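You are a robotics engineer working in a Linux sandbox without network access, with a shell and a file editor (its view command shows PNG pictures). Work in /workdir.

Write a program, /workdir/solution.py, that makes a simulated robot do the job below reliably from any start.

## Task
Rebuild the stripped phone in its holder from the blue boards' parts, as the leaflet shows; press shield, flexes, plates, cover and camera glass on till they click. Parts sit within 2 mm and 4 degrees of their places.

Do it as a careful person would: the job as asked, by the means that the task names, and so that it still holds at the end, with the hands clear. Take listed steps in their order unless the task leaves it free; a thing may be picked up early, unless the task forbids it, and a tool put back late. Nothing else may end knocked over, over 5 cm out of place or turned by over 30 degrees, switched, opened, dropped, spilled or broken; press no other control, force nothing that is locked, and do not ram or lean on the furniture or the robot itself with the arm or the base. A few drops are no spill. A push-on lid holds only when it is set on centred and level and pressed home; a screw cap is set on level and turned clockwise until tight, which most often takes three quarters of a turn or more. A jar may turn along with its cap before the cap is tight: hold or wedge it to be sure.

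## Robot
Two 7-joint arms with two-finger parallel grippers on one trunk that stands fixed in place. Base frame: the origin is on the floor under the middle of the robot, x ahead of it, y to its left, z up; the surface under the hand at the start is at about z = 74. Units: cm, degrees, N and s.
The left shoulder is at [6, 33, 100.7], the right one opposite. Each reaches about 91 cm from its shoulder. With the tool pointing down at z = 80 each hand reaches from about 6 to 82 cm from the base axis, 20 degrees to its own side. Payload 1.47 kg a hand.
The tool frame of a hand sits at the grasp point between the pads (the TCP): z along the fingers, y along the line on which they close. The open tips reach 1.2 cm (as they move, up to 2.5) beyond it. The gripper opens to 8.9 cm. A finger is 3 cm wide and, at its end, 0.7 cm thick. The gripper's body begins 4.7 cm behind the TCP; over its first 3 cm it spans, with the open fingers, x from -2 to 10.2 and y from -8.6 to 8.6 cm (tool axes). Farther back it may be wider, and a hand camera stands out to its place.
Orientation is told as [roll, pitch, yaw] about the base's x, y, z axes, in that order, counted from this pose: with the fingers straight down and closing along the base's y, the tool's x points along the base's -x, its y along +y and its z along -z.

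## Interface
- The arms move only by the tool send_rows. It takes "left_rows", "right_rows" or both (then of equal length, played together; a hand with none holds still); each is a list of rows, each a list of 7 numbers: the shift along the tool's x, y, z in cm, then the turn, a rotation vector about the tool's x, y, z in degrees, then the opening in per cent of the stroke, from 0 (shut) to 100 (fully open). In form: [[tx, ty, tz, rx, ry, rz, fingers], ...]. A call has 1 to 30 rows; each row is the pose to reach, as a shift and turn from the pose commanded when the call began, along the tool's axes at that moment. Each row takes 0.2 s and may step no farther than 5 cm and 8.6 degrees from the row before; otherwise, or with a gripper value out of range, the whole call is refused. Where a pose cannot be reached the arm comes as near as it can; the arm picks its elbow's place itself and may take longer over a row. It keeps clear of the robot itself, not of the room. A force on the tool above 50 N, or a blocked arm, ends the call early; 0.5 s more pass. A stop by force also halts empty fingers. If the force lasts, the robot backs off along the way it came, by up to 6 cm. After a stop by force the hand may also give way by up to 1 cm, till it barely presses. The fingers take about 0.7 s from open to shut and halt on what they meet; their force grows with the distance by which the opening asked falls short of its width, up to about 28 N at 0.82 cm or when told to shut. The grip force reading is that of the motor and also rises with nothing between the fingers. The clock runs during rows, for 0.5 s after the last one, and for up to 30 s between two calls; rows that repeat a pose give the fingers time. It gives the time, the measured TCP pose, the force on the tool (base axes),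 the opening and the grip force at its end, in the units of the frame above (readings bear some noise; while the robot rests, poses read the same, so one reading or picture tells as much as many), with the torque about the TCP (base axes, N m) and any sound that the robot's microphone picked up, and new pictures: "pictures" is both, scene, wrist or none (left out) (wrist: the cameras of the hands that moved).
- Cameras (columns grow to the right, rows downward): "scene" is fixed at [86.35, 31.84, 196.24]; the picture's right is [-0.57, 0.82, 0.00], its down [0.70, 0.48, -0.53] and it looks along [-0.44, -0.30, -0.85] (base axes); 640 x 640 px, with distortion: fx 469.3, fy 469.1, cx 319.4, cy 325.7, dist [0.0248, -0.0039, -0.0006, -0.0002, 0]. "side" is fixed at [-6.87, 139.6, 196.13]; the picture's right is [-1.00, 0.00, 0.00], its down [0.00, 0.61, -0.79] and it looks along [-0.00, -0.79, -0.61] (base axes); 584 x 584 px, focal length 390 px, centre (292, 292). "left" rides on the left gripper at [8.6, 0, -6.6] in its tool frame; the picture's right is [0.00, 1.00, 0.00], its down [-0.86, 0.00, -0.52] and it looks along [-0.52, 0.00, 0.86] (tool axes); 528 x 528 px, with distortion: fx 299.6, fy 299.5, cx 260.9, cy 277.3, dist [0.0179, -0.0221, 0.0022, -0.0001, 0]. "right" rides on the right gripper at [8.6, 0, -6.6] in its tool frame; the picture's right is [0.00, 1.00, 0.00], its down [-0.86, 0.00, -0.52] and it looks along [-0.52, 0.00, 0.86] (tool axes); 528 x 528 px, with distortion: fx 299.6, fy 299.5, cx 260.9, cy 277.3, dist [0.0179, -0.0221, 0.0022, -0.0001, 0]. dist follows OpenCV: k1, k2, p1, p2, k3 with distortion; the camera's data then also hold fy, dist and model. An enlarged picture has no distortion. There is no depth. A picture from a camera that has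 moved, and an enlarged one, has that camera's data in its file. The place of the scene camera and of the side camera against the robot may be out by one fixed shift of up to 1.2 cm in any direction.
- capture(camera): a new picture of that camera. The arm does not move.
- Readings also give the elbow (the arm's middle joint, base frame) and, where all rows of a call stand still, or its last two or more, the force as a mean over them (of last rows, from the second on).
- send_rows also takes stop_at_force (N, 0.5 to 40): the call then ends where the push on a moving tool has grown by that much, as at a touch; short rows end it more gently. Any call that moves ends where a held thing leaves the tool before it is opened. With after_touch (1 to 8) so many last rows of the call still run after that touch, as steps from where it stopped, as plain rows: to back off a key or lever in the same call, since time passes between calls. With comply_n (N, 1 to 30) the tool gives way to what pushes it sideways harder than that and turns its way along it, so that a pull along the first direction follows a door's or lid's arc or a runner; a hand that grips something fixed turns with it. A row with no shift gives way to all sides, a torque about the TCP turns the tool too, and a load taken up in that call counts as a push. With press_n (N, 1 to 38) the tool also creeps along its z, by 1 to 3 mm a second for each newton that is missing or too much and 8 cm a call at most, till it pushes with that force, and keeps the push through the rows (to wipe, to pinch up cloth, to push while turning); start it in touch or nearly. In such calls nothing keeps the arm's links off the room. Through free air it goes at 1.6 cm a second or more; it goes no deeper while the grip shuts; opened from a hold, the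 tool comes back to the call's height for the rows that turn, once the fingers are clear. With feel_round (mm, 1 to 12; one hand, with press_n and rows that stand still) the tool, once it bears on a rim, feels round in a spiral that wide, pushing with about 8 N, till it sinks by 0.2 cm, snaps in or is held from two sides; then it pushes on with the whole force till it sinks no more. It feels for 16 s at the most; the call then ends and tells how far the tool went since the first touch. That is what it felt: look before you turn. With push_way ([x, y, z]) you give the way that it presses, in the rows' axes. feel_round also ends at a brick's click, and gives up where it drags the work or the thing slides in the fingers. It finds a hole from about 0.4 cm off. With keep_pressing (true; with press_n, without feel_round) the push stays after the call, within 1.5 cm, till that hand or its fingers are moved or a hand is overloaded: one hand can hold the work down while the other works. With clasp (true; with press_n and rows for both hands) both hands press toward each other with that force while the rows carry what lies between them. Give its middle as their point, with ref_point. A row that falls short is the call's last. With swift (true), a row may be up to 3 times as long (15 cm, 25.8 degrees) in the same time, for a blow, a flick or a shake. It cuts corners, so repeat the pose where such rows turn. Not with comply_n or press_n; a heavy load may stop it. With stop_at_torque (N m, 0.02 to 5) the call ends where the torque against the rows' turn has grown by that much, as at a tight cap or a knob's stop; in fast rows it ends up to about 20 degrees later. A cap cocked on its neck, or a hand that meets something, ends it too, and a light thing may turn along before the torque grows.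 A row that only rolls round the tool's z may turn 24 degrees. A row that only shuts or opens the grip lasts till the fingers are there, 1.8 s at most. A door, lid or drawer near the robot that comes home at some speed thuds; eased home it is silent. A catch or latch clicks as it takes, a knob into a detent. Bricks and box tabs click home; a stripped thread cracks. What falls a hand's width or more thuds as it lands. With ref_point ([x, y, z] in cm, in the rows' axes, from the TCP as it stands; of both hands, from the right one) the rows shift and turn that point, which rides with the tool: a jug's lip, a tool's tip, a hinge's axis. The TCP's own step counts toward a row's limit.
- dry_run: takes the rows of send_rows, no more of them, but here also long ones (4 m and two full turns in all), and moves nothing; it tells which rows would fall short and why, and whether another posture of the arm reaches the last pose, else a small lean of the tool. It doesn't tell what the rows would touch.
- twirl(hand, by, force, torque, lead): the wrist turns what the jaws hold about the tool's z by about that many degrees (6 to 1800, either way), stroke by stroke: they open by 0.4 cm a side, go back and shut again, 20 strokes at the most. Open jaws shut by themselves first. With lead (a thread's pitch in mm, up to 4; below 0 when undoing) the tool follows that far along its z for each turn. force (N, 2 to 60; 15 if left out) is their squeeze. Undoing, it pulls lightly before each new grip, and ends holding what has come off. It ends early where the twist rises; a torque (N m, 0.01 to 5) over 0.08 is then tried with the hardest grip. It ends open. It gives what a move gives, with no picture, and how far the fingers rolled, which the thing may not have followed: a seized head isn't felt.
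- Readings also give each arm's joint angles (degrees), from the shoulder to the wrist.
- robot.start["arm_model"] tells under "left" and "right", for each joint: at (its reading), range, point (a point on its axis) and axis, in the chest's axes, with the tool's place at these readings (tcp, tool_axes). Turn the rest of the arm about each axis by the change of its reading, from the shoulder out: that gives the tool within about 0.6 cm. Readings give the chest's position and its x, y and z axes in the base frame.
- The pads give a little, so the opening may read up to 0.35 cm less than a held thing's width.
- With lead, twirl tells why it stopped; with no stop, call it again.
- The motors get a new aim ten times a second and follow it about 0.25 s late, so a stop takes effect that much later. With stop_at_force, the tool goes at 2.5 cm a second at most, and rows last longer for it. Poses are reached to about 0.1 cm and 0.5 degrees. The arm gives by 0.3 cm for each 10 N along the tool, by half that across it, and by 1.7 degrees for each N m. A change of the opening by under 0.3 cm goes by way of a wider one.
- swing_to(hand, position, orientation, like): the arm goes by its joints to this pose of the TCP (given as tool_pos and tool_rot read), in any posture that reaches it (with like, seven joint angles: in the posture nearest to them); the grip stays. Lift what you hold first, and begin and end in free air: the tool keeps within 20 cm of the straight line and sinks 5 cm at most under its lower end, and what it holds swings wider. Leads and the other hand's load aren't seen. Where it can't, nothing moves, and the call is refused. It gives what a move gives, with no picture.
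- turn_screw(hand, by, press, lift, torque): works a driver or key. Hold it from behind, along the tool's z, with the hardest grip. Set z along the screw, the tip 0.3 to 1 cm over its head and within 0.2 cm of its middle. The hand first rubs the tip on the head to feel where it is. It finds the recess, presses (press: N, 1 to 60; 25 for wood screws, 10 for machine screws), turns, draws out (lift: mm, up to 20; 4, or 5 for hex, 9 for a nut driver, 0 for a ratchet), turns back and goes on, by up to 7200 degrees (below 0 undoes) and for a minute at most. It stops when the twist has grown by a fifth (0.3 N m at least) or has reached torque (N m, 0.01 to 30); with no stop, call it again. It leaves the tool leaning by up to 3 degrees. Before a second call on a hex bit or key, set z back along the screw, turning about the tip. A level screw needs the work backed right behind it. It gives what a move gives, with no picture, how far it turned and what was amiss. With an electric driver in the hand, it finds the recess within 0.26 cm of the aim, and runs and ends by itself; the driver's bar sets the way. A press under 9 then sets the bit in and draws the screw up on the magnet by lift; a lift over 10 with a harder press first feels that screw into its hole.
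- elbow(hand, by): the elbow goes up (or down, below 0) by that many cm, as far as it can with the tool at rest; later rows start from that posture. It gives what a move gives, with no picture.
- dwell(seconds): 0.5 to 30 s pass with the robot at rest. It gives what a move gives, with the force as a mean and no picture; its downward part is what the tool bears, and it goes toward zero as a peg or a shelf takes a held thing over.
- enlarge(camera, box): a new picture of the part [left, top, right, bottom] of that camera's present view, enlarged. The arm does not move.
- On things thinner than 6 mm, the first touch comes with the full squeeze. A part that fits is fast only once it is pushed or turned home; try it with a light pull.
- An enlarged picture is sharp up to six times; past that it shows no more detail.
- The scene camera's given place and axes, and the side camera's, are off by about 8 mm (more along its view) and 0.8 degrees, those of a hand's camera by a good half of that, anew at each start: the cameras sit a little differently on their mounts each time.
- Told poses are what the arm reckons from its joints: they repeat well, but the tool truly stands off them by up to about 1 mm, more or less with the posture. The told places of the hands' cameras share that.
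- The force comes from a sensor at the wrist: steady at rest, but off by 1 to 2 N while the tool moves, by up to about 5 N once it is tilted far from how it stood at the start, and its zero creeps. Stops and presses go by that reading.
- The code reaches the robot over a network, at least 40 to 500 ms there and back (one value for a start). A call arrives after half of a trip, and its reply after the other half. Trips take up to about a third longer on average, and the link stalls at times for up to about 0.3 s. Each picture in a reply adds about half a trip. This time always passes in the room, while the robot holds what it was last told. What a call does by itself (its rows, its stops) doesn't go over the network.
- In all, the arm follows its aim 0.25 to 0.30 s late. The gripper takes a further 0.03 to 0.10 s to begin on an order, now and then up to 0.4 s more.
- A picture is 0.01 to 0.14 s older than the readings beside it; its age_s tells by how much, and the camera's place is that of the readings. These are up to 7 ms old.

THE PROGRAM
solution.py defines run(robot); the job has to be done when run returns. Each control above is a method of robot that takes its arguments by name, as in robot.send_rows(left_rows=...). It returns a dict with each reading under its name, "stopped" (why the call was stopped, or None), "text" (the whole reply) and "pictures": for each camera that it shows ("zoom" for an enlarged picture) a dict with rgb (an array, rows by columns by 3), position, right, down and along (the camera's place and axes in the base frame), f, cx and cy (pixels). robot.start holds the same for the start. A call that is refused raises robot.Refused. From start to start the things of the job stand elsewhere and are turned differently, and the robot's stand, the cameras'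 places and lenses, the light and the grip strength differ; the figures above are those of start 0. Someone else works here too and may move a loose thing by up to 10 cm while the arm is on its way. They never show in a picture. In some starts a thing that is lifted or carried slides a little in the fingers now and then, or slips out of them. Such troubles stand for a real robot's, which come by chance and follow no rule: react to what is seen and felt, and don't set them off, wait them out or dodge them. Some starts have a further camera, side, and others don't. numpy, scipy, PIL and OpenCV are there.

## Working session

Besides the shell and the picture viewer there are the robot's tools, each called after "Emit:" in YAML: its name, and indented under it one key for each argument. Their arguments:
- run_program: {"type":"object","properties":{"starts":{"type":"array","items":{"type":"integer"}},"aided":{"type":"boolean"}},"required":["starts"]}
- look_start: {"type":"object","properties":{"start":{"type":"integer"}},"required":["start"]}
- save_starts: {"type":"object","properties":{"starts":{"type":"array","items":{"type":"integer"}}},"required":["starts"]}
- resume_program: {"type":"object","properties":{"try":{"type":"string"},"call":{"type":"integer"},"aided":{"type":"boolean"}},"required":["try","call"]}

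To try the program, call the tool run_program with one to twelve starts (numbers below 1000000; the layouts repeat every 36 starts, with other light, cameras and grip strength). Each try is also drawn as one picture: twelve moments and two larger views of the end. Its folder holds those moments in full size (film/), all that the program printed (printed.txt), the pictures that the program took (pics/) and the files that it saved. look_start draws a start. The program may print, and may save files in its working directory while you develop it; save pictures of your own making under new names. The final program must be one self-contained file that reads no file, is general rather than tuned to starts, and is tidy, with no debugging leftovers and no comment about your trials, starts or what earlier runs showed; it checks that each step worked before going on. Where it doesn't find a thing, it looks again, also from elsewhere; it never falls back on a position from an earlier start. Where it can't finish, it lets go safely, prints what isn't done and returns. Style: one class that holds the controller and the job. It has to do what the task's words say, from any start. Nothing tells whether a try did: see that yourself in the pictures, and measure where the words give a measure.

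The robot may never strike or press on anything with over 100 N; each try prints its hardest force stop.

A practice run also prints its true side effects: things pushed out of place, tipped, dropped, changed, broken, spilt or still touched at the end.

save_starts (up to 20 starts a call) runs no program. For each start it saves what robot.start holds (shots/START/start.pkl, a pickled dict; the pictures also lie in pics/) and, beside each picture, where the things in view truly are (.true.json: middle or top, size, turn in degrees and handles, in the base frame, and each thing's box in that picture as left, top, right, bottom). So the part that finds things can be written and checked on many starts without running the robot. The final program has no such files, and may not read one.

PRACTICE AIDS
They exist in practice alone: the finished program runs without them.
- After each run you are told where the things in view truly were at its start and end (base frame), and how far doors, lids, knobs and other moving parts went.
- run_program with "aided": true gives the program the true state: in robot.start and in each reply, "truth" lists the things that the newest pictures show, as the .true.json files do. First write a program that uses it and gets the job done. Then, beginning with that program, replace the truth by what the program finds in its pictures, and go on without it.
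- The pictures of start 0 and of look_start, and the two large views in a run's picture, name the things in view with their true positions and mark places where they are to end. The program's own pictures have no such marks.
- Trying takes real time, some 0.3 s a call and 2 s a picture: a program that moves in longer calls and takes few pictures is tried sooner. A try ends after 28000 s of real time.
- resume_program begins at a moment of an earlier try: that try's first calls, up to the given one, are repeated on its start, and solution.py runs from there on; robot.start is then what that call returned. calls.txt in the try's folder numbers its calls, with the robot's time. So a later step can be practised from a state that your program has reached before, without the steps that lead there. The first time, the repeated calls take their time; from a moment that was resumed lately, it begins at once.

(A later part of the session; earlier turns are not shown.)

```bash
cd /workdir; ls; wc -l core.py; sed -n 1,330p core.py
```

```text
an1.py
arm.py
base_explore.py
cal0.py
cal1.py
cal2.py
core.py
core_v1.py
core_v2.py
core_v3.py
core_v4.py
core_v5.py
dev.py
drops.py
ed.py
ev.py
ex_top.py
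f001_.jpg
f001_.pkl
f002_.jpg
f002_.pkl
f003_.jpg
f003_.pkl
f004_.jpg
f004_.pkl
f005_.jpg
f005_.pkl
f006_.jpg
f006_.pkl
f007_.jpg
f007_.pkl
f008_.jpg
f008_.pkl
f009_.jpg
f009_.pkl
f010_.jpg
f010_.pkl
f011_.jpg
f011_.pkl
f012_.jpg
f012_.pkl
f013_.jpg
f013_.pkl
f014_.jpg
f014_.pkl
f015_.jpg
f015_.pkl
f016_.jpg
f016_.pkl
f017_.jpg
f017_.pkl
f018_.jpg
f018_.pkl
f019_.jpg
f019_.pkl
f020_.jpg
f020_.pkl
f021_.jpg
f021_.pkl
f022_.jpg
f022_.pkl
f023_.jpg
f023_.pkl
f024_.jpg
f024_.pkl
f025_.jpg
f025_.pkl
f026_.jpg
f026_.pkl
f027_.jpg
f027_.pkl
f028_.jpg
f028_.pkl
f029_.jpg
f029_.pkl
f030_.jpg
f030_.pkl
f031_.jpg
f031_.pkl
f032_.jpg
f032_.pkl
f033_.jpg
f033_.pkl
f034_.jpg
f034_.pkl
f035_.jpg
f035_.pkl
f036_.jpg
f036_.pkl
f037_.jpg
f037_.pkl
f038_.jpg
f038_.pkl
f039_.jpg
f039_.pkl
f040_.jpg
f040_.pkl
f041_.jpg
f041_.pkl
f042_.jpg
f042_.pkl
f043_.jpg
f043_.pkl
f044_.jpg
f044_.pkl
f045_.jpg
f045_.pkl
f046_.jpg
f046_.pkl
f047_.jpg
f047_.pkl
f048_.jpg
f048_.pkl
f049_.jpg
f049_.pkl
f050_.jpg
f050_.pkl
f051_.jpg
f051_.pkl
f052_.jpg
f052_.pkl
f053_.jpg
f053_.pkl
f054_.jpg
f054_.pkl
f055_.jpg
f055_.pkl
f056_.jpg
f056_.pkl
f057_.jpg
f057_.pkl
f058_.jpg
f058_.pkl
f059_.jpg
f059_.pkl
f060_.jpg
f060_.pkl
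f061_.jpg
f061_.pkl
f062_.jpg
f062_.pkl
f063_.jpg
f063_.pkl
f064_.jpg
f064_.pkl
f065_.jpg
f065_.pkl
f066_.jpg
f066_.pkl
f067_.jpg
f067_.pkl
f068_.jpg
f068_.pkl
f069_.jpg
f069_.pkl
f070_.jpg
f070_.pkl
f071_.jpg
f071_.pkl
f072_.jpg
f072_.pkl
f073_.jpg
f073_.pkl
f074_.jpg
f074_.pkl
f075_.jpg
f075_.pkl
f076_.jpg
f076_.pkl
f077_.jpg
f077_.pkl
f078_.jpg
f078_.pkl
f079_.jpg
f079_.pkl
f080_.jpg
f080_.pkl
f081_.jpg
f081_.pkl
f082_.jpg
f082_.pkl
f083_.jpg
f083_.pkl
f084_.jpg
f084_.pkl
f085_.jpg
f085_.pkl
f086_.jpg
f086_.pkl
f087_.jpg
f087_.pkl
f088_.jpg
f088_.pkl
f089_.jpg
f089_.pkl
f090_.jpg
f090_.pkl
f091_.jpg
f091_.pkl
f092_.jpg
f092_.pkl
f093_.jpg
f093_.pkl
f094_.jpg
f094_.pkl
f095_.jpg
f095_.pkl
f096_.jpg
f096_.pkl
f097_.jpg
f097_.pkl
f098_.jpg
f098_.pkl
f099_.jpg
f099_.pkl
f100_.jpg
f100_.pkl
f101_.jpg
f101_.pkl
f102_.jpg
f102_.pkl
f103_.jpg
f103_.pkl
f104_.jpg
f104_.pkl
f105_.jpg
f105_.pkl
f106_.jpg
f106_.pkl
f107_.jpg
f107_.pkl
f108_.jpg
f108_.pkl
f109_.jpg
f109_.pkl
f110_.jpg
f110_.pkl
f111_.jpg
f111_.pkl
f112_.jpg
f112_.pkl
f113_.jpg
f113_.pkl
f114_.jpg
f114_.pkl
f115_.jpg
f115_.pkl
f116_.jpg
f116_.pkl
f117_.jpg
f117_.pkl
f118_.jpg
f118_.pkl
f119_.jpg
f119_.pkl
f120_.jpg
f120_.pkl
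f121_.jpg
f121_.pkl
f122_.jpg
f122_.pkl
f123_.jpg
f123_.pkl
f124_.jpg
f124_.pkl
f125_.jpg
f125_.pkl
f126_.jpg
f126_.pkl
f127_.jpg
f127_.pkl
f128_.jpg
f128_.pkl
f129_.jpg
f129_.pkl
f130_.jpg
f130_.pkl
f131_.jpg
f131_.pkl
f132_.jpg
f132_.pkl
f133_.jpg
f133_.pkl
f134_.jpg
f134_.pkl
f135_.jpg
f135_.pkl
f136_.jpg
f136_.pkl
f137_.jpg
f137_.pkl
f138_.jpg
f138_.pkl
f139_.jpg
f139_.pkl
f140_.jpg
f140_.pkl
f141_.jpg
f141_.pkl
f142_.jpg
f142_.pkl
f143_.jpg
f143_.pkl
f144_.jpg
f144_.pkl
f145_.jpg
f145_.pkl
f146_.jpg
f146_.pkl
f147_.jpg
f147_.pkl
f148_.jpg
f148_.pkl
f149_.jpg
f149_.pkl
f150_.jpg
f150_.pkl
f151_.jpg
f151_.pkl
f152_.jpg
f152_.pkl
f153_.jpg
f153_.pkl
f154_.jpg
f154_.pkl
f155_.jpg
f155_.pkl
f156_.jpg
f156_.pkl
f157_.jpg
f157_.pkl
f158_.jpg
f158_.pkl
f159_.jpg
f159_.pkl
f160_.jpg
f160_.pkl
f161_.jpg
f161_.pkl
f162_.jpg
f162_.pkl
f163_.jpg
f163_.pkl
f164_.jpg
f164_.pkl
f165_.jpg
f165_.pkl
f166_.jpg
f166_.pkl
f167_.jpg
f167_.pkl
f168_.jpg
f168_.pkl
f169_.jpg
f169_.pkl
f170_.jpg
f170_.pkl
f171_.jpg
f171_.pkl
f172_.jpg
f172_.pkl
f173_.jpg
f173_.pkl
f174_.jpg
f174_.pkl
f175_.jpg
f175_.pkl
f176_.jpg
f176_.pkl
f177_.jpg
f177_.pkl
f178_.jpg
f178_.pkl
f179_.jpg
f179_.pkl
f180_.jpg
f180_.pkl
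f181_.jpg
f181_.pkl
f182_.jpg
f182_.pkl
f183_.jpg
f183_.pkl
f184_.jpg
f184_.pkl
f185_.jpg
f185_.pkl
f186_.jpg
f186_.pkl
f187_.jpg
f187_.pkl
f188_.jpg
f188_.pkl
f189_.jpg
f189_.pkl
f190_.jpg
f190_.pkl
f191_.jpg
f191_.pkl
f192_.jpg
f192_.pkl
f193_.jpg
f193_.pkl
f194_.jpg
f194_.pkl
f195_.jpg
f195_.pkl
f196_.jpg
f196_.pkl
f197_.jpg
f197_.pkl
f198_.jpg
f198_.pkl
f199_.jpg
f199_.pkl
f200_.jpg
f200_.pkl
f201_.jpg
f201_.pkl
f202_.jpg
f202_.pkl
f203_.jpg
f203_.pkl
f204_.jpg
f204_.pkl
f205_.jpg
f205_.pkl
f206_.jpg
f206_.pkl
f207_.jpg
f207_.pkl
f208_.jpg
f208_.pkl
f209_.jpg
f209_.pkl
f210_.jpg
f210_.pkl
f211_.jpg
f211_.pkl
f212_.jpg
f212_.pkl
f213_.jpg
f213_.pkl
f214_.jpg
f214_.pkl
f215_.jpg
f215_.pkl
f216_.jpg
f216_.pkl
f217_.jpg
f217_.pkl
f218_.jpg
f218_.pkl
f219_.jpg
f219_.pkl
f220_.jpg
f220_.pkl
f221_.jpg
f221_.pkl
f222_.jpg
f222_.pkl
f223_.jpg
f223_.pkl
f224_.jpg
f224_.pkl
f225_.jpg
f225_.pkl
f226_.jpg
f226_.pkl
f227_.jpg
f227_.pkl
f228_.jpg
f228_.pkl
f229_.jpg
f229_.pkl
f230_.jpg
f230_.pkl
f231_.jpg
f231_.pkl
f232_.jpg
f232_.pkl
f233_.jpg
f233_.pkl
f234_.jpg
f234_.pkl
f235_.jpg
f235_.pkl
f236_.jpg
f236_.pkl
f237_.jpg
f237_.pkl
f238_.jpg
f238_.pkl
f239_.jpg
f239_.pkl
f240_.jpg
f240_.pkl
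f241_.jpg
f241_.pkl
f242_.jpg
f242_.pkl
f243_.jpg
f243_.pkl
f244_.jpg
f244_.pkl
f245_.jpg
f245_.pkl
f246_.jpg
f246_.pkl
f247_.jpg
f247_.pkl
f248_.jpg
f248_.pkl
f249_.jpg
f249_.pkl
f250_.jpg
f250_.pkl
f251_.jpg
f251_.pkl
f252_.jpg
f252_.pkl
f253_.jpg
f253_.pkl
f254_.jpg
f254_.pkl
f255_.jpg
f255_.pkl
f256_.jpg
f256_.pkl
f257_.jpg
f257_.pkl
f258_.jpg
f258_.pkl
f259_.jpg
f259_.pkl
f260_.jpg
f260_.pkl
f261_.jpg
f261_.pkl
f262_.jpg
f262_.pkl
f263_.jpg
f263_.pkl
f264_.jpg
f264_.pkl
f265_.jpg
f265_.pkl
f266_.jpg
f266_.pkl
f267_.jpg
f267_.pkl
f268_.jpg
f268_.pkl
f269_.jpg
f269_.pkl
f270_.jpg
f270_.pkl
f271_.jpg
f271_.pkl
f272_.jpg
f272_.pkl
f273_.jpg
f273_.pkl
f274_.jpg
f274_.pkl
f275_.jpg
f275_.pkl
f276_.jpg
f276_.pkl
f277_.jpg
f277_.pkl
f278_.jpg
f278_.pkl
f279_.jpg
f279_.pkl
f280_.jpg
f280_.pkl
f281_.jpg
f281_.pkl
f282_.jpg
f282_.pkl
f283_.jpg
f283_.pkl
f284_.jpg
f284_.pkl
f285_.jpg
f285_.pkl
f286_.jpg
f286_.pkl
f287_.jpg
f287_.pkl
f288_.jpg
f288_.pkl
f289_.jpg
f289_.pkl
f290_.jpg
f290_.pkl
f291_.jpg
f291_.pkl
f292_.jpg
f292_.pkl
f293_.jpg
f293_.pkl
f294_.jpg
f294_.pkl
f295_.jpg
f295_.pkl
f296_.jpg
f296_.pkl
f297_.jpg
f297_.pkl
f298_.jpg
f298_.pkl
f299_.jpg
f299_.pkl
f300_.jpg
f300_.pkl
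f301_.jpg
f301_.pkl
f302_.jpg
f302_.pkl
f303_.jpg
f303_.pkl
f304_.jpg
f304_.pkl
f305_.jpg
f305_.pkl
f306_.jpg
f306_.pkl
f307_.jpg
f307_.pkl
f308_.jpg
f308_.pkl
f309_.jpg
f309_.pkl
f310_.jpg
f310_.pkl
f311_.jpg
f311_.pkl
f312_.jpg
f312_.pkl
f313_.jpg
f313_.pkl
f314_.jpg
f314_.pkl
f315_.jpg
f315_.pkl
f316_.jpg
f316_.pkl
f317_.jpg
f317_.pkl
f318_.jpg
f318_.pkl
f319_.jpg
f319_.pkl
f320_.jpg
f320_.pkl
f321_.jpg
f321_.pkl
f322_.jpg
f322_.pkl
f323_.jpg
f323_.pkl
f324_.jpg
f324_.pkl
f325_.jpg
f325_.pkl
f326_.jpg
f326_.pkl
f327_.jpg
f327_.pkl
f328_.jpg
f328_.pkl
f329_.jpg
f329_.pkl
f330_.jpg
f330_.pkl
f331_.jpg
f331_.pkl
f332_.jpg
f332_.pkl
f333_.jpg
f333_.pkl
f334_.jpg
f334_.pkl
f335_.jpg
f335_.pkl
f336_.jpg
f336_.pkl
f337_.jpg
f337_.pkl
f338_.jpg
f338_.pkl
f339_.jpg
f339_.pkl
f340_.jpg
f340_.pkl
f341_.jpg
f341_.pkl
f342_.jpg
f342_.pkl
f343_.jpg
f343_.pkl
f344_.jpg
f344_.pkl
f345_.jpg
f345_.pkl
f346_.jpg
f346_.pkl
f347_.jpg
f347_.pkl
f348_.jpg
f348_.pkl
f349_.jpg
f349_.pkl
f350_.jpg
f350_.pkl
f351_.jpg
f351_.pkl
f352_.jpg
f352_.pkl
f353_.jpg
f353_.pkl
f354_.jpg
f354_.pkl
f355_.jpg
f355_.pkl
f356_.jpg
f356_.pkl
f357_.jpg
f357_.pkl
f358_.jpg
f358_.pkl
f359_.jpg
f359_.pkl
f360_.jpg
f360_.pkl
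f361_.jpg
f361_.pkl
f362_.jpg
f362_.pkl
f363_.jpg
f363_.pkl
f364_.jpg
f364_.pkl
f365_.jpg
f365_.pkl
f366_.jpg
f366_.pkl
f367_.jpg
f367_.pkl
f368_.jpg
f368_.pkl
f369_.jpg
f369_.pkl
f370_.jpg
f370_.pkl
f371_.jpg
f371_.pkl
f372_.jpg
f372_.pkl
f373_.jpg
f373_.pkl
f374_.jpg
f374_.pkl
f375_.jpg
f375_.pkl
f376_.jpg
f376_.pkl
f377_.jpg
f377_.pkl
f378_.jpg
f378_.pkl
f379_.jpg
f379_.pkl
f380_.jpg
f380_.pkl
f381_.jpg
f381_.pkl
f382_.jpg
f382_.pkl
f383_.jpg
f383_.pkl
f384_.jpg
f384_.pkl
f385_.jpg
f385_.pkl
f386_.jpg
f386_.pkl
f387_.jpg
f387_.pkl
f388_.jpg
f388_.pkl
f389_.jpg
f389_.pkl
f390_.jpg
f390_.pkl
f391_.jpg
f391_.pkl
f392_.jpg
f392_.pkl
f393_.jpg
f393_.pkl
f394_.jpg
f394_.pkl
f395_.jpg
f395_.pkl
f396_.jpg
f396_.pkl
f397_.jpg
f397_.pkl
f398_.jpg
f398_.pkl
f399_.jpg
f399_.pkl
f400_.jpg
f400_.pkl
f401_.jpg
f401_.pkl
f402_.jpg
f402_.pkl
f403_.jpg
f403_.pkl
f404_.jpg
f404_.pkl
f405_.jpg
f405_.pkl
f406_.jpg
f406_.pkl
f407_.jpg
f407_.pkl
f408_.jpg
f408_.pkl
f409_.jpg
f409_.pkl
f410_.jpg
f410_.pkl
f411_.jpg
f411_.pkl
f412_.jpg
f412_.pkl
f413_.jpg
f413_.pkl
f414_.jpg
f414_.pkl
f415_.jpg
f415_.pkl
f416_.jpg
f416_.pkl
f417_.jpg
f417_.pkl
f418_.jpg
f418_.pkl
f419_.jpg
f419_.pkl
f420_.jpg
f420_.pkl
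f421_.jpg
f421_.pkl
f422_.jpg
f422_.pkl
f423_.jpg
f423_.pkl
f424_.jpg
f424_.pkl
f425_.jpg
f425_.pkl
f426_.jpg
f426_.pkl
f427_.jpg
f427_.pkl
f428_.jpg
f428_.pkl
f429_.jpg
f429_.pkl
f430_.jpg
f430_.pkl
f431_.jpg
f431_.pkl
f432_.jpg
f432_.pkl
f433_.jpg
f433_.pkl
f434_.jpg
f434_.pkl
f435_.jpg
f435_.pkl
f436_.jpg
f436_.pkl
f437_.jpg
f437_.pkl
f438_.jpg
f438_.pkl
f439_.jpg
f439_.pkl
f440_.jpg
f440_.pkl
f441_.jpg
f441_.pkl
f442_.jpg
f442_.pkl
f443_.jpg
f443_.pkl
f444_.jpg
f444_.pkl
f445_.jpg
f445_.pkl
f446_.jpg
f446_.pkl
f447_.jpg
f447_.pkl
f448_.jpg
f448_.pkl
f449_.jpg
f449_.pkl
f450_.jpg
f450_.pkl
f451_.jpg
f451_.pkl
f452_.jpg
f452_.pkl
f453_.jpg
f453_.pkl
f454_.jpg
f454_.pkl
f455_.jpg
f455_.pkl
f456_.jpg
f456_.pkl
f457_.jpg
f457_.pkl
f458_.jpg
f458_.pkl
f459_.jpg
f459_.pkl
f460_.jpg
f460_.pkl
f461_.jpg
f461_.pkl
f462_.jpg
f462_.pkl
f463_.jpg
f463_.pkl
f464_.jpg
f464_.pkl
f465_.jpg
f465_.pkl
f466_.jpg
f466_.pkl
f467_.jpg
f467_.pkl
f468_.jpg
f468_.pkl
f469_.jpg
f469_.pkl
f470_.jpg
f470_.pkl
f471_.jpg
f471_.pkl
f472_.jpg
f472_.pkl
f473_.jpg
f473_.pkl
f474_.jpg
f474_.pkl
f475_.jpg
f475_.pkl
f476_.jpg
f476_.pkl
f477_.jpg
f477_.pkl
f478_.jpg
f478_.pkl
f479_.jpg
f479_.pkl
f480_.jpg
f480_.pkl
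f481_.jpg
f481_.pkl
f482_.jpg
f482_.pkl
f483_.jpg
f483_.pkl
f484_.jpg
f484_.pkl
f485_.jpg
f485_.pkl
f486_.jpg
f486_.pkl
f487_.jpg
f487_.pkl
f488_.jpg
f488_.pkl
f489_.jpg
f489_.pkl
f490_.jpg
f490_.pkl
f491_.jpg
f491_.pkl
f492_.jpg
f492_.pkl
f493_.jpg
f493_.pkl
f494_.jpg
f494_.pkl
f495_.jpg
f495_.pkl
f496_.jpg
f496_.pkl
f497_.jpg
f497_.pkl
f498_.jpg
f498_.pkl
f499_.jpg
f499_.pkl
f500_.jpg
f500_.pkl
f501_.jpg
f501_.pkl
f502_.jpg
f502_.pkl
f503_.jpg
f503_.pkl
f504_.jpg
f504_.pkl
f505_.jpg
f505_.pkl
f506_.jpg
f506_.pkl
f507_.jpg
f507_.pkl
f508_.jpg
f508_.pkl
f509_.jpg
f509_.pkl
f510_.jpg
f510_.pkl
f511_.jpg
f511_.pkl
f512_.jpg
f512_.pkl
f513_.jpg
f513_.pkl
f514_.jpg
f514_.pkl
f515_.jpg
f515_.pkl
f516_.jpg
f516_.pkl
f517_.jpg
f517_.pkl
f518_.jpg
f518_.pkl
f519_.jpg
f519_.pkl
f520_.jpg
f520_.pkl
f521_.jpg
f521_.pkl
f522_.jpg
f522_.pkl
f523_.jpg
f523_.pkl
f524_.jpg
f524_.pkl
f525_.jpg
f525_.pkl
f526_.jpg
f526_.pkl
f527_.jpg
f527_.pkl
f528_.jpg
f528_.pkl
f529_.jpg
f529_.pkl
f530_.jpg
f530_.pkl
f531_.jpg
f531_.pkl
f532_.jpg
f532_.pkl
f533_.jpg
f533_.pkl
f534_.jpg
f534_.pkl
f535_.jpg
f535_.pkl
f536_.jpg
f536_.pkl
f537_.jpg
f537_.pkl
f538_.jpg
f538_.pkl
f539_.jpg
f539_.pkl
f540_.jpg
f540_.pkl
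f541_.jpg
f541_.pkl
f542_.jpg
f542_.pkl
f543_.jpg
f543_.pkl
f544_.jpg
f544_.pkl
f545_.jpg
f545_.pkl
f546_.jpg
f546_.pkl
f547_.jpg
f547_.pkl
f548_.jpg
f548_.pkl
f549_.jpg
f549_.pkl
f550_.jpg
f550_.pkl
f551_.jpg
f551_.pkl
f552_.jpg
f552_.pkl
f553_.jpg
f553_.pkl
f554_.jpg
f554_.pkl
f555_.jpg
f555_.pkl
f556_.jpg
f556_.pkl
f557_.jpg
f557_.pkl
f558_.jpg
f558_.pkl
f559_.jpg
f559_.pkl
f560_.jpg
f560_.pkl
f561_.jpg
f561_.pkl
f562_.jpg
f562_.pkl
f563_.jpg
f563_.pkl
f564_.jpg
f564_.pkl
f565_.jpg
f565_.pkl
f566_.jpg
f566_.pkl
f567_.jpg
f567_.pkl
f568_.jpg
f568_.pkl
fit0.py
lg.sh
m0.py
m1.py
m2.py
m3.py
m_drop.py
mk.py
mont.py
off.py
pics
runs
shots
sm.py
solution.py
start0
tmp
vis0.py
947 core.py
"""Rebuilds a stripped phone in its holder from the parts on the two blue boards.

Each hand leans 45 degrees outward and grips with the low corner of its pads, which
puts its camera right above the part. Parts, phone and fingers are measured by fitting
their outlines to enlarged pictures; heights are taken by touch.

Poses are 4 x 4 matrices in cm. A thing's own axes: u along the phone toward its dock,
v across it toward the cameras' side, w up.
"""
from types import SimpleNamespace as Record

import cv2
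import numpy as np
from scipy.ndimage import gaussian_filter1d, maximum_filter, maximum_filter1d
from scipy.optimize import least_squares
from scipy.spatial.transform import Rotation

SIDE = {"left": 1, "right": -1}
STROKE = 8.88
LEAN = 45
SWIVEL = {"left": 20, "right": -25}  # third joint: turns both elbows to the left, away from the wall
TABLE = 74.0
BOARD_THICKNESS = 0.5
PEDESTAL = 0.8
FLOOR_HEIGHT = 1.65

# The parts, by the leaflet's steps.
# home: place on the board. seat: what the part rests on, and where.
# shapes: each (u, v, length, breadth, corner radius, bottom, top); the first is the body.
# rings: half axes of printed ellipses, for a part whose body looks like its seat.
# grip: (u, v, w) of the pads' corner. width: what lies between the pads.
# pinch: how far short of that they are told to close.
# twist: how far it may turn between the pads, where that is more than its length suggests.
# clear: least height of that corner above the seat. spots: where the part is pressed.
# ends: where a fingertip slides it, if not at its spots. eager: it clicks at the lightest touch.
# under: a loose part that it covers for good.
PARTS = {
    "main board": dict(
        hand="left", home=(-3.0, -4.0), seat=("phone", -3.85, -0.8, 0), pocket=True,
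        shapes=[(0, 0, 2.7, 3.6, 0.06, 0, 0.15), (-0.5, 0, 1.2, 1.6, 0.04, 0.15, 0.3),
                (0.95, 1.1, 0.64, 1.04, 0.15, 0.15, 0.3), (0.95, -1.1, 0.64, 1.04, 0.15, 0.15, 0.3)],
        grip=(0, 0.45, -0.08), width=2.68, clear=0.2, spots=[(-0.5, 0, 0.3)]),
    "dock board": dict(
        hand="right", home=(-6.6, -11.5), seat=("phone", 5.25, 0, 0), pocket=True,
        shapes=[(0, 0, 2.3, 1.6, 0.06, 0, 0.14), (-0.76, 0.3, 0.64, 1.04, 0.15, 0.14, 0.28),
                (0.77, 0, 0.74, 0.86, 0.15, 0.14, 0.45)],
        grip=(0, 0, -0.07), width=2.28, clear=0.25, spots=[(0.77, 0, 0.45)]),
    "front camera": dict(
        hand="left", home=(0.0, -11.5), seat=("phone", -5.95, -2.05, 0), pocket=True,
        shapes=[(0, 0, 0.9, 0.9, 0.06, 0, 0.5), (0, 0, 0.7, 0.7, 0, 0.5, 0.5)],
        grip=(0, 0, 0.22), width=0.9, clear=0.25, spots=[(0, 0, 0.5)]),
    "ear speaker": dict(
        hand="left", home=(-4.2, -11.5), seat=("phone", -5.95, -0.2, 0), pocket=True,
        shapes=[(0, 0, 0.9, 1.5, 0.06, 0, 0.45), (0, 0, 0.7, 1.3, 0, 0.45, 0.45)],
        grip=(0, 0.3, 0.2), width=0.9, clear=0.25, spots=[(0, 0, 0.45)]),
    "wide camera": dict(
        hand="left", home=(4.2, -7.6), seat=("phone", -4.25, 1.95, 0), pocket=True,
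        shapes=[(0, 0, 1.1, 1.1, 0.06, 0, 0.6), (0, 0, 0.8, 0.8, 0.4, 0.6, 0.75)],
        grip=(0, 0, 0.24), width=1.1, clear=0.18, spots=[(0, 0, 0.75)]),
    "main camera": dict(
        hand="left", home=(4.2, -11.5), seat=("phone", -5.75, 1.95, 0), pocket=True,
        shapes=[(0, 0, 1.3, 1.3, 0.06, 0, 0.6), (0, 0, 1.0, 1.0, 0.5, 0.6, 0.75)],
        grip=(0, -0.48, 0.33), width=1.3, twist=5, clear=0.66, spots=[(0, 0, 0.75)]),
    "coin motor": dict(
        hand="right", home=(3.2, -11.5), seat=("phone", 4.61, 2.05, 0), pocket=True,
        shapes=[(0, 0, 1.0, 1.0, 0.5, 0, 0.4), (0, 0, 0.71, 0.71, 0.355, 0.4, 0.4)],
        grip=(0, 0, -0.03), width=1.0, pinch=0.22, clear=0.18, spots=[(0, 0, 0.4)]),
    "headphone jack": dict(
        hand="right", home=(7.2, -11.5), seat=("phone", 5.87, 1.95, 0), pocket=True,
        shapes=[(0, 0, 1.1, 0.9, 0.06, 0, 0.5), (0.395, 0, 0.19, 0.8, 0, 0.5, 0.5)],
        grip=(0, 0, 0.26), width=1.1, clear=0.45, spots=[(0, 0, 0.5)]),
    "speaker box": dict(
        hand="right", home=(-1.2, -11.5), seat=("phone", 5.25, -2.0, 0), pocket=True,
        shapes=[(0, 0, 2.3, 1.3, 0.06, 0, 0.5), (0, 0, 2.1, 1.1, 0, 0.5, 0.5),
                (-0.36, 0, 1.22, 0.87, 0.33, 0.5, 0.5), (0.735, 0, 0.38, 0.38, 0.19, 0.5, 0.5)],
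        grip=(0, 0, 0.22), width=2.28, clear=0.25, spots=[(0, 0, 0.5)]),
    "battery": dict(
        hand="right", home=(-5.2, -5.4), seat=("phone", 0.8, -0.35, 0), pocket=True,
        shapes=[(0, 0, 6.0, 4.6, 0.1, 0, 0.45), (-2.72, 0, 0.54, 4.56, 0, 0.45, 0.45),
                (0.85, -0.93, 3.56, 2.4, 0.2, 0.45, 0.45), (0.85, -0.93, 3.44, 2.28, 0.16, 0.45, 0.45)],
        grip=(0, -0.2, 0.15), width=6.0, clear=0.18, spots=[(0, 0, 0.45)], ends=[(-2, 0, 0.45), (2, 0, 0.45)]),
    "chip shield": dict(
        hand="left", home=(3.0, -3.2), seat=("main board", -0.5, 0, 0.3),
        shapes=[(0, 0, 1.46, 1.86, 0.1, -0.15, 0.12)],
        grip=(0, 0.17, -0.08), width=1.47, clear=0.18, spots=[(0, 0, 0.12)], clicks=True, eager=True),
    "charging coil": dict(
        hand="right", home=(5.0, -6.1), seat=("phone", 1.65, -1.35, 0.45),
        shapes=[(0, 0, 3.4, 2.3, 0.3, 0, 0.1)], rings=[(1.505, 1.015), (0.73, 0.332)],
        grip=(0, 0, -0.12), width=3.39, clear=0.06, spots=[(0, 0, 0.1)]),
    "battery flex": dict(
        hand="right", home=(5.6, -1.1), seat=("main board", 1.82, -1.1, 0.45),
        shapes=[(0, 0, 2.2, 0.85, 0.1, 0, 0.1), (0.8, 0, 0.42, 0.62, 0.1, 0.1, 0.1),
                (-0.87, 0, 0.45, 0.85, 0.05, 0.1, 0.1)],
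        grip=(0, 0, -0.12), width=2.2, clear=0.05, spots=[(-0.87, 0, 0.1)], clicks=True, eager=True),
    "long flex": dict(
        hand="right", home=(-4.0, 0.3), seat=("phone", 0.8, 0.3, 0.45),
        shapes=[(0, 0, 7.85, 0.85, 0.1, 0, 0.1), (-3.69, 0, 0.46, 0.85, 0.05, 0.1, 0.1),
                (3.69, 0, 0.46, 0.85, 0.05, 0.1, 0.1)],
        grip=(0, 0, -0.15), width=7.84, clear=0.05, spots=[(-3.7, 0, 0.1), (3.7, 0, 0.1)], clicks=True),
    "dock plate": dict(
        hand="left", home=(3.6, 4.0), seat=("phone", 5.3, 0, 0.62),
        shapes=[(0, 0, 2.4, 5.3, 0.25, 0, 0.16), (0.7, 1.14, 0.32, 0.32, 0.16, 0.16, 0.16),
                (0.7, -1.07, 0.32, 0.32, 0.16, 0.16, 0.16), (-0.36, 2.03, 0.98, 0.165, 0, 0.16, 0.16),
                (-0.36, -2.03, 0.98, 0.165, 0, 0.16, 0.16)],
        grip=(0, 0, -0.08), width=2.4, clear=0.05, spots=[(0.3, 0, 0.16)], clicks=True),
    "board plate": dict(
        hand="left", home=(-2.2, 3.0), seat=("phone", -4.45, -0.65, 0.62),
        shapes=[(0, 0, 4.1, 3.9, 0.25, 0, 0.16), (-1.5, 1.62, 0.32, 0.32, 0.16, 0.16, 0.16),
                (-1.5, -0.53, 0.32, 0.32, 0.16, 0.16, 0.16), (0.38, 1.4, 2.38, 0.11, 0, 0.16, 0.16),
                (0.38, -1.41, 2.38, 0.11, 0, 0.16, 0.16)],
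        grip=(0, 0, -0.08), width=4.08, clear=0.05, spots=[(-1.0, 0.4, 0.16)], clicks=True),
    "back cover": dict(
        hand="right", home=(0.0, 8.5), seat=("phone", 0, 0, 0),
        shapes=[(0, 0, 13.6, 6.0, 0.6, 0, 0.93), (-4.98, 1.92, 2.96, 1.47, 0.2, 0.93, 0.93)],
        grip=(-6.63, 1.92, 0.5), width=0.32, pinch=0.32, clear=0.78, spots=[(0, 0, 0.93)],
        ends=[(-4.5, -0.5, 0.93), (4.5, 0, 0.93)], clicks=True, under="charging coil"),
    "camera glass": dict(
        hand="left", home=(0.0, 10.55), seat=("back cover", -5.0, 1.95, 0.8),
        shapes=[(0, 0, 3.25, 1.73, 0.28, 0.13, 0.34), (-0.73, 0, 1.1, 1.1, 0.55, 0.34, 0.34),
                (0.72, 0, 0.92, 0.92, 0.46, 0.34, 0.34)],
        grip=(0, 0, 0.08), width=3.3, clear=0.24, spots=[(0, 0, 0.34)], clicks=True, eager=True),
}
BOARDS = {"left": (0, 0, 12.8, 27.8, 0.6, 0, 0), "right": (0, 0, 18.8, 27.8, 0.6, 0, 0)}
HOLDER = (0, 0, 16.5, 8.3, 0.6, -0.28, -0.28)
BEZEL = (0, 0, 14.47, 6.88, 1.0, -0.28, 0)
RIM = (0, 0, 13.11, 5.49, 0.6, 0, 0.22)
RIB_HEIGHT = 0.15
POCKET_PLAY = 0.06
BEVEL = 0.025
DRAG = 0.007  # how far opening fingers draw a part back, for each cm of its width


def frame(x=0.0, y=0.0, z=0.0, rx=0.0, ry=0.0, rz=0.0):
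    """The pose with this shift and this rotation vector, in degrees."""
    pose = np.eye(4)
    pose[:3, :3] = Rotation.from_rotvec([rx, ry, rz], degrees=True).as_matrix()
    pose[:3, 3] = x, y, z
    return pose


def between(start, end):
    """The shift and rotation vector that lead from start to end, in start's axes."""
    step = np.linalg.inv(start) @ end
    return np.r_[step[:3, 3], Rotation.from_matrix(step[:3, :3]).as_rotvec(degrees=True)]


def apply(pose, points):
    return np.asarray(points, float) @ pose[:3, :3].T + pose[:3, 3]


def yaw_of(pose):
    return np.degrees(np.arctan2(pose[1, 0], pose[0, 0]))


def tilt_of(pose):
    return np.degrees(np.arccos(min(pose[2, 2], 1)))


def apart(one, other):
    """The distance between two poses over the table."""
    return np.linalg.norm(one[:2, 3] - other[:2, 3])


def level(pose, height=None):
    """The same place and heading without tilt, at another height if one is given."""
    return frame(*pose[:2, 3], pose[2, 3] if height is None else height, rz=yaw_of(pose))


def finger_length(gap):
    """How far the tips reach beyond the TCP; the fingers swing on an arc."""
    return np.sqrt(30.25 - (gap / 2 - 0.894) ** 2) - 2.99


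def corner(gap, lean=LEAN):
    """The level frame midway between the pads' low corners, in the tool's frame."""
    c, s = np.cos(np.radians(lean)), np.sin(np.radians(lean))
    return np.array([[0, c, s, -1.5], [1, 0, 0, 0], [0, s, -c, finger_length(gap)], [0, 0, 0, 1]])


def tool_for(place, gap, lean=LEAN):
    return place @ np.linalg.inv(corner(gap, lean))


def outline(shapes, inward=False, walls=False, sign=0, spacing=0.15):
    """Edge points as rows: place, normal, tangent, depth of the wall below, sign of contrast."""
    rows = []
    for u, v, length, breadth, radius, bottom, top in shapes:
        half = np.array([length, breadth]) / 2 - radius
        marks = []
        for angle in np.arange(4) * np.pi / 2:
            normal = np.round([np.cos(angle), np.sin(angle)])
            along = np.array([-normal[1], normal[0]])
            run = abs(along) @ half - 0.04
            if run > 0:
                for t in np.linspace(-run, run, max(int(2 * run / spacing), 8)):
                    marks.append((normal * (half + radius) + t * along, normal))
            if radius > 0.155:
                for turn in angle + np.radians([9, 27, 45, 63, 81]):
                    ray = np.array([np.cos(turn), np.sin(turn)])
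                    marks.append(((normal + along) * half + radius * ray, ray))
        for point, normal in marks:
            normal = -normal if inward else normal
            rows.append([u + point[0], v + point[1], top, *normal, 0, -normal[1], normal[0], 0,
                         (top - bottom) * walls, sign])
    return np.array(rows)


def ring_outline(rings, height):
    rows = []
    for a, b in rings:
        for turn in np.linspace(0, 2 * np.pi, 60, endpoint=False):
            c, s = np.cos(turn), np.sin(turn)
            x, y = np.array([b * c, a * s]) / np.hypot(b * c, a * s)
            rows.append([a * c, b * s, height, x, y, 0, -y, x, 0, 0, 0])
    return np.array(rows)


def finger_outline(gap):
    """The fingers' edges that the hand camera sees against the table, in the tool's frame."""
    length, rows = finger_length(gap), []
    c, s = np.cos(np.radians(38.5)), np.sin(np.radians(38.5))
    for side in (-1, 1):
        face, inward = side * (gap / 2 + 0.013), (0, -side, 0)
        rows += [(x, face, length - 0.089, *inward, 1, 0, 0) for x in np.linspace(-1.1, 1.1, 16)]
        rows += [(-1.49, face, length - z, *inward, 0, 0, 1) for z in np.linspace(0.5, 3.0, 16)]
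        rows += [(1.142 + 0.4 * c, face + side * y, length - 0.348 + 0.4 * s, c, 0, s, 0, 1, 0)
                 for y in np.linspace(0.2, 0.45, 8)]
        rows += [(1.542, face + side * 0.667, length - z, 0, side, 0, 0, 0, 1) for z in np.linspace(0.5, 1.3, 6)]
    return np.c_[rows, np.zeros(len(rows)), np.ones(len(rows))]


def moved(pose, edges):
    out = edges.copy()
    out[:, 0:3] = apply(pose, edges[:, 0:3])
    out[:, 3:6] = edges[:, 3:6] @ pose[:3, :3].T
    out[:, 6:9] = edges[:, 6:9] @ pose[:3, :3].T
    return out


def block(pose, shape, margin=0.0):
    """A shape as a box that hides what lies behind it: its middle's pose and half sizes."""
    u, v, length, breadth, _, bottom, top = shape
    return pose @ frame(u, v, (bottom + top) / 2), np.array([length / 2 + margin, breadth / 2 + margin, (top - bottom) / 2])


def hidden(points, eye, blocks):
    """Which points cannot be seen from the eye."""
    out = np.zeros(points.shape[:-1], bool)
    for pose, half in blocks:
        inverse = np.linalg.inv(pose)
        start = apply(inverse, points)
        way = apply(inverse, eye) - start + 1e-9
        a, b = (-half - start) / way, (half - start) / way
        out |= np.minimum(a, b).max(-1).clip(0) < np.maximum(a, b).min(-1).clip(None, 1)
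    return out


def project(shot, points):
    local = apply(np.linalg.inv(shot.camera), points)
    x, y = (local[..., :2] / local[..., 2:].clip(0.1)).clip(-1.5, 1.5).T
    k1, k2, p1, p2, k3 = shot.dist
    r = x * x + y * y
    gain = 1 + r * (k1 + r * (k2 + r * k3))
    warped = np.array([x * gain + 2 * p1 * x * y + p2 * (r + 2 * x * x), y * gain + p1 * (r + 2 * y * y) + 2 * p2 * x * y])
    return warped.T * shot.focal + shot.centre


def in_view(shot, pixels, margin=4):
    return ((pixels > margin) & (pixels < np.array(shot.image.shape[1::-1]) - 1 - margin)).all(-1)


def sample(image, pixels):
    pixels = pixels.astype(np.float32)
    return cv2.remap(image, pixels[..., 0], pixels[..., 1], cv2.INTER_LINEAR, borderMode=cv2.BORDER_REPLICATE)


def sight(shot, edges, pose, blocks):
    """Where a model's visible edges fall in a picture, and how they move with its pose."""
    eye = shot.camera[:3, 3]
    points, normals = edges[:, 0:3].copy(), edges[:, 3:6]
    facing = ((apply(np.linalg.inv(pose), eye) - points) * normals).sum(1) > 0
    points[:, 2] -= facing * edges[:, 9]
    seen = in_view(shot, project(shot, apply(pose, points)))
    seen &= ~hidden(apply(pose, points + 0.04 * normals + [0, 0, 0.01]), eye, [*shot.blocks, *blocks])
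    points, edges = points[seen], edges[seen]
    pixels = project(shot, apply(pose, points))
    along = project(shot, apply(pose, points + 0.01 * edges[:, 6:9])) - pixels
    along /= np.linalg.norm(along, axis=1, keepdims=True)
    across = along[:, ::-1] * [-1, 1]
    across *= np.sign(((project(shot, apply(pose, points + 0.01 * edges[:, 3:6])) - pixels) * across).sum(1))[:, None]
    slopes = np.stack([((project(shot, apply(pose @ frame(*step), points)) - pixels) * across).sum(1) / 1e-3
                       for step in 1e-3 * np.eye(6)], 1)
    return Record(shot=shot, pixels=pixels, along=along, across=across, slopes=slopes, sign=edges[:, 10], index=np.flatnonzero(seen))


def contrast(view, reach):
    """Edge strength at every half pixel along each edge point's normal, reach pixels to either side."""
    offsets = np.arange(-2 * reach - 8, 2 * reach + 9) / 2
    line = view.pixels[:, None] + offsets[:, None] * view.across[:, None]
    profile = sum(sample(view.shot.image, line + k * view.along[:, None]) for k in (-3, -1.5, 0, 1.5, 3)) / 5
    slope = 2 * gaussian_filter1d(profile, 2, axis=1, order=1)[:, 8:-8]
    signed = (view.sign[:, None] * slope.sum(2) / 1.7).clip(0)
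    return np.where(view.sign[:, None] == 0, np.linalg.norm(slope, axis=2), signed)


def fit(shots, edges, guess, reach, spread, blocks=()):
    """Fits an edge model's pose to pictures; returns it with the share of edges that were found.

    reach: how far to search in up to three of the six freedoms. spread: how far each may be off.
    """
    pose, reach, spread = guess, np.array(reach, float), np.array(spread, float)
    axes, free = np.flatnonzero(reach), np.flatnonzero(spread)

    def views():
        return [view for view in (sight(shot, edges, pose, blocks) for shot in shots) if len(view.pixels) > 5]

    for _ in range(2 if len(axes) else 0):
        seen = views()
        if not seen:
            return guess, 0.0
        slopes = np.vstack([view.slopes[:, axes] for view in seen])
        travel = abs(slopes).max(0) * reach[axes]
        counts = np.ceil(travel / 0.8).clip(1, 12).astype(int)
        steps = reach[axes] / counts
        grid = np.stack(np.meshgrid(*[np.arange(-n, n + 1) * s for n, s in zip(counts, steps)])).reshape(len(axes), -1)
        span = int(travel.sum()) + 2
        strength = np.vstack([contrast(view, span) for view in seen])
        strength = maximum_filter1d(strength / (strength + 0.03), 2 * int((travel / counts).max()) + 1, axis=1)
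        cells = np.rint(2 * (slopes @ grid + span)).astype(int)
        change = np.zeros(6)
```

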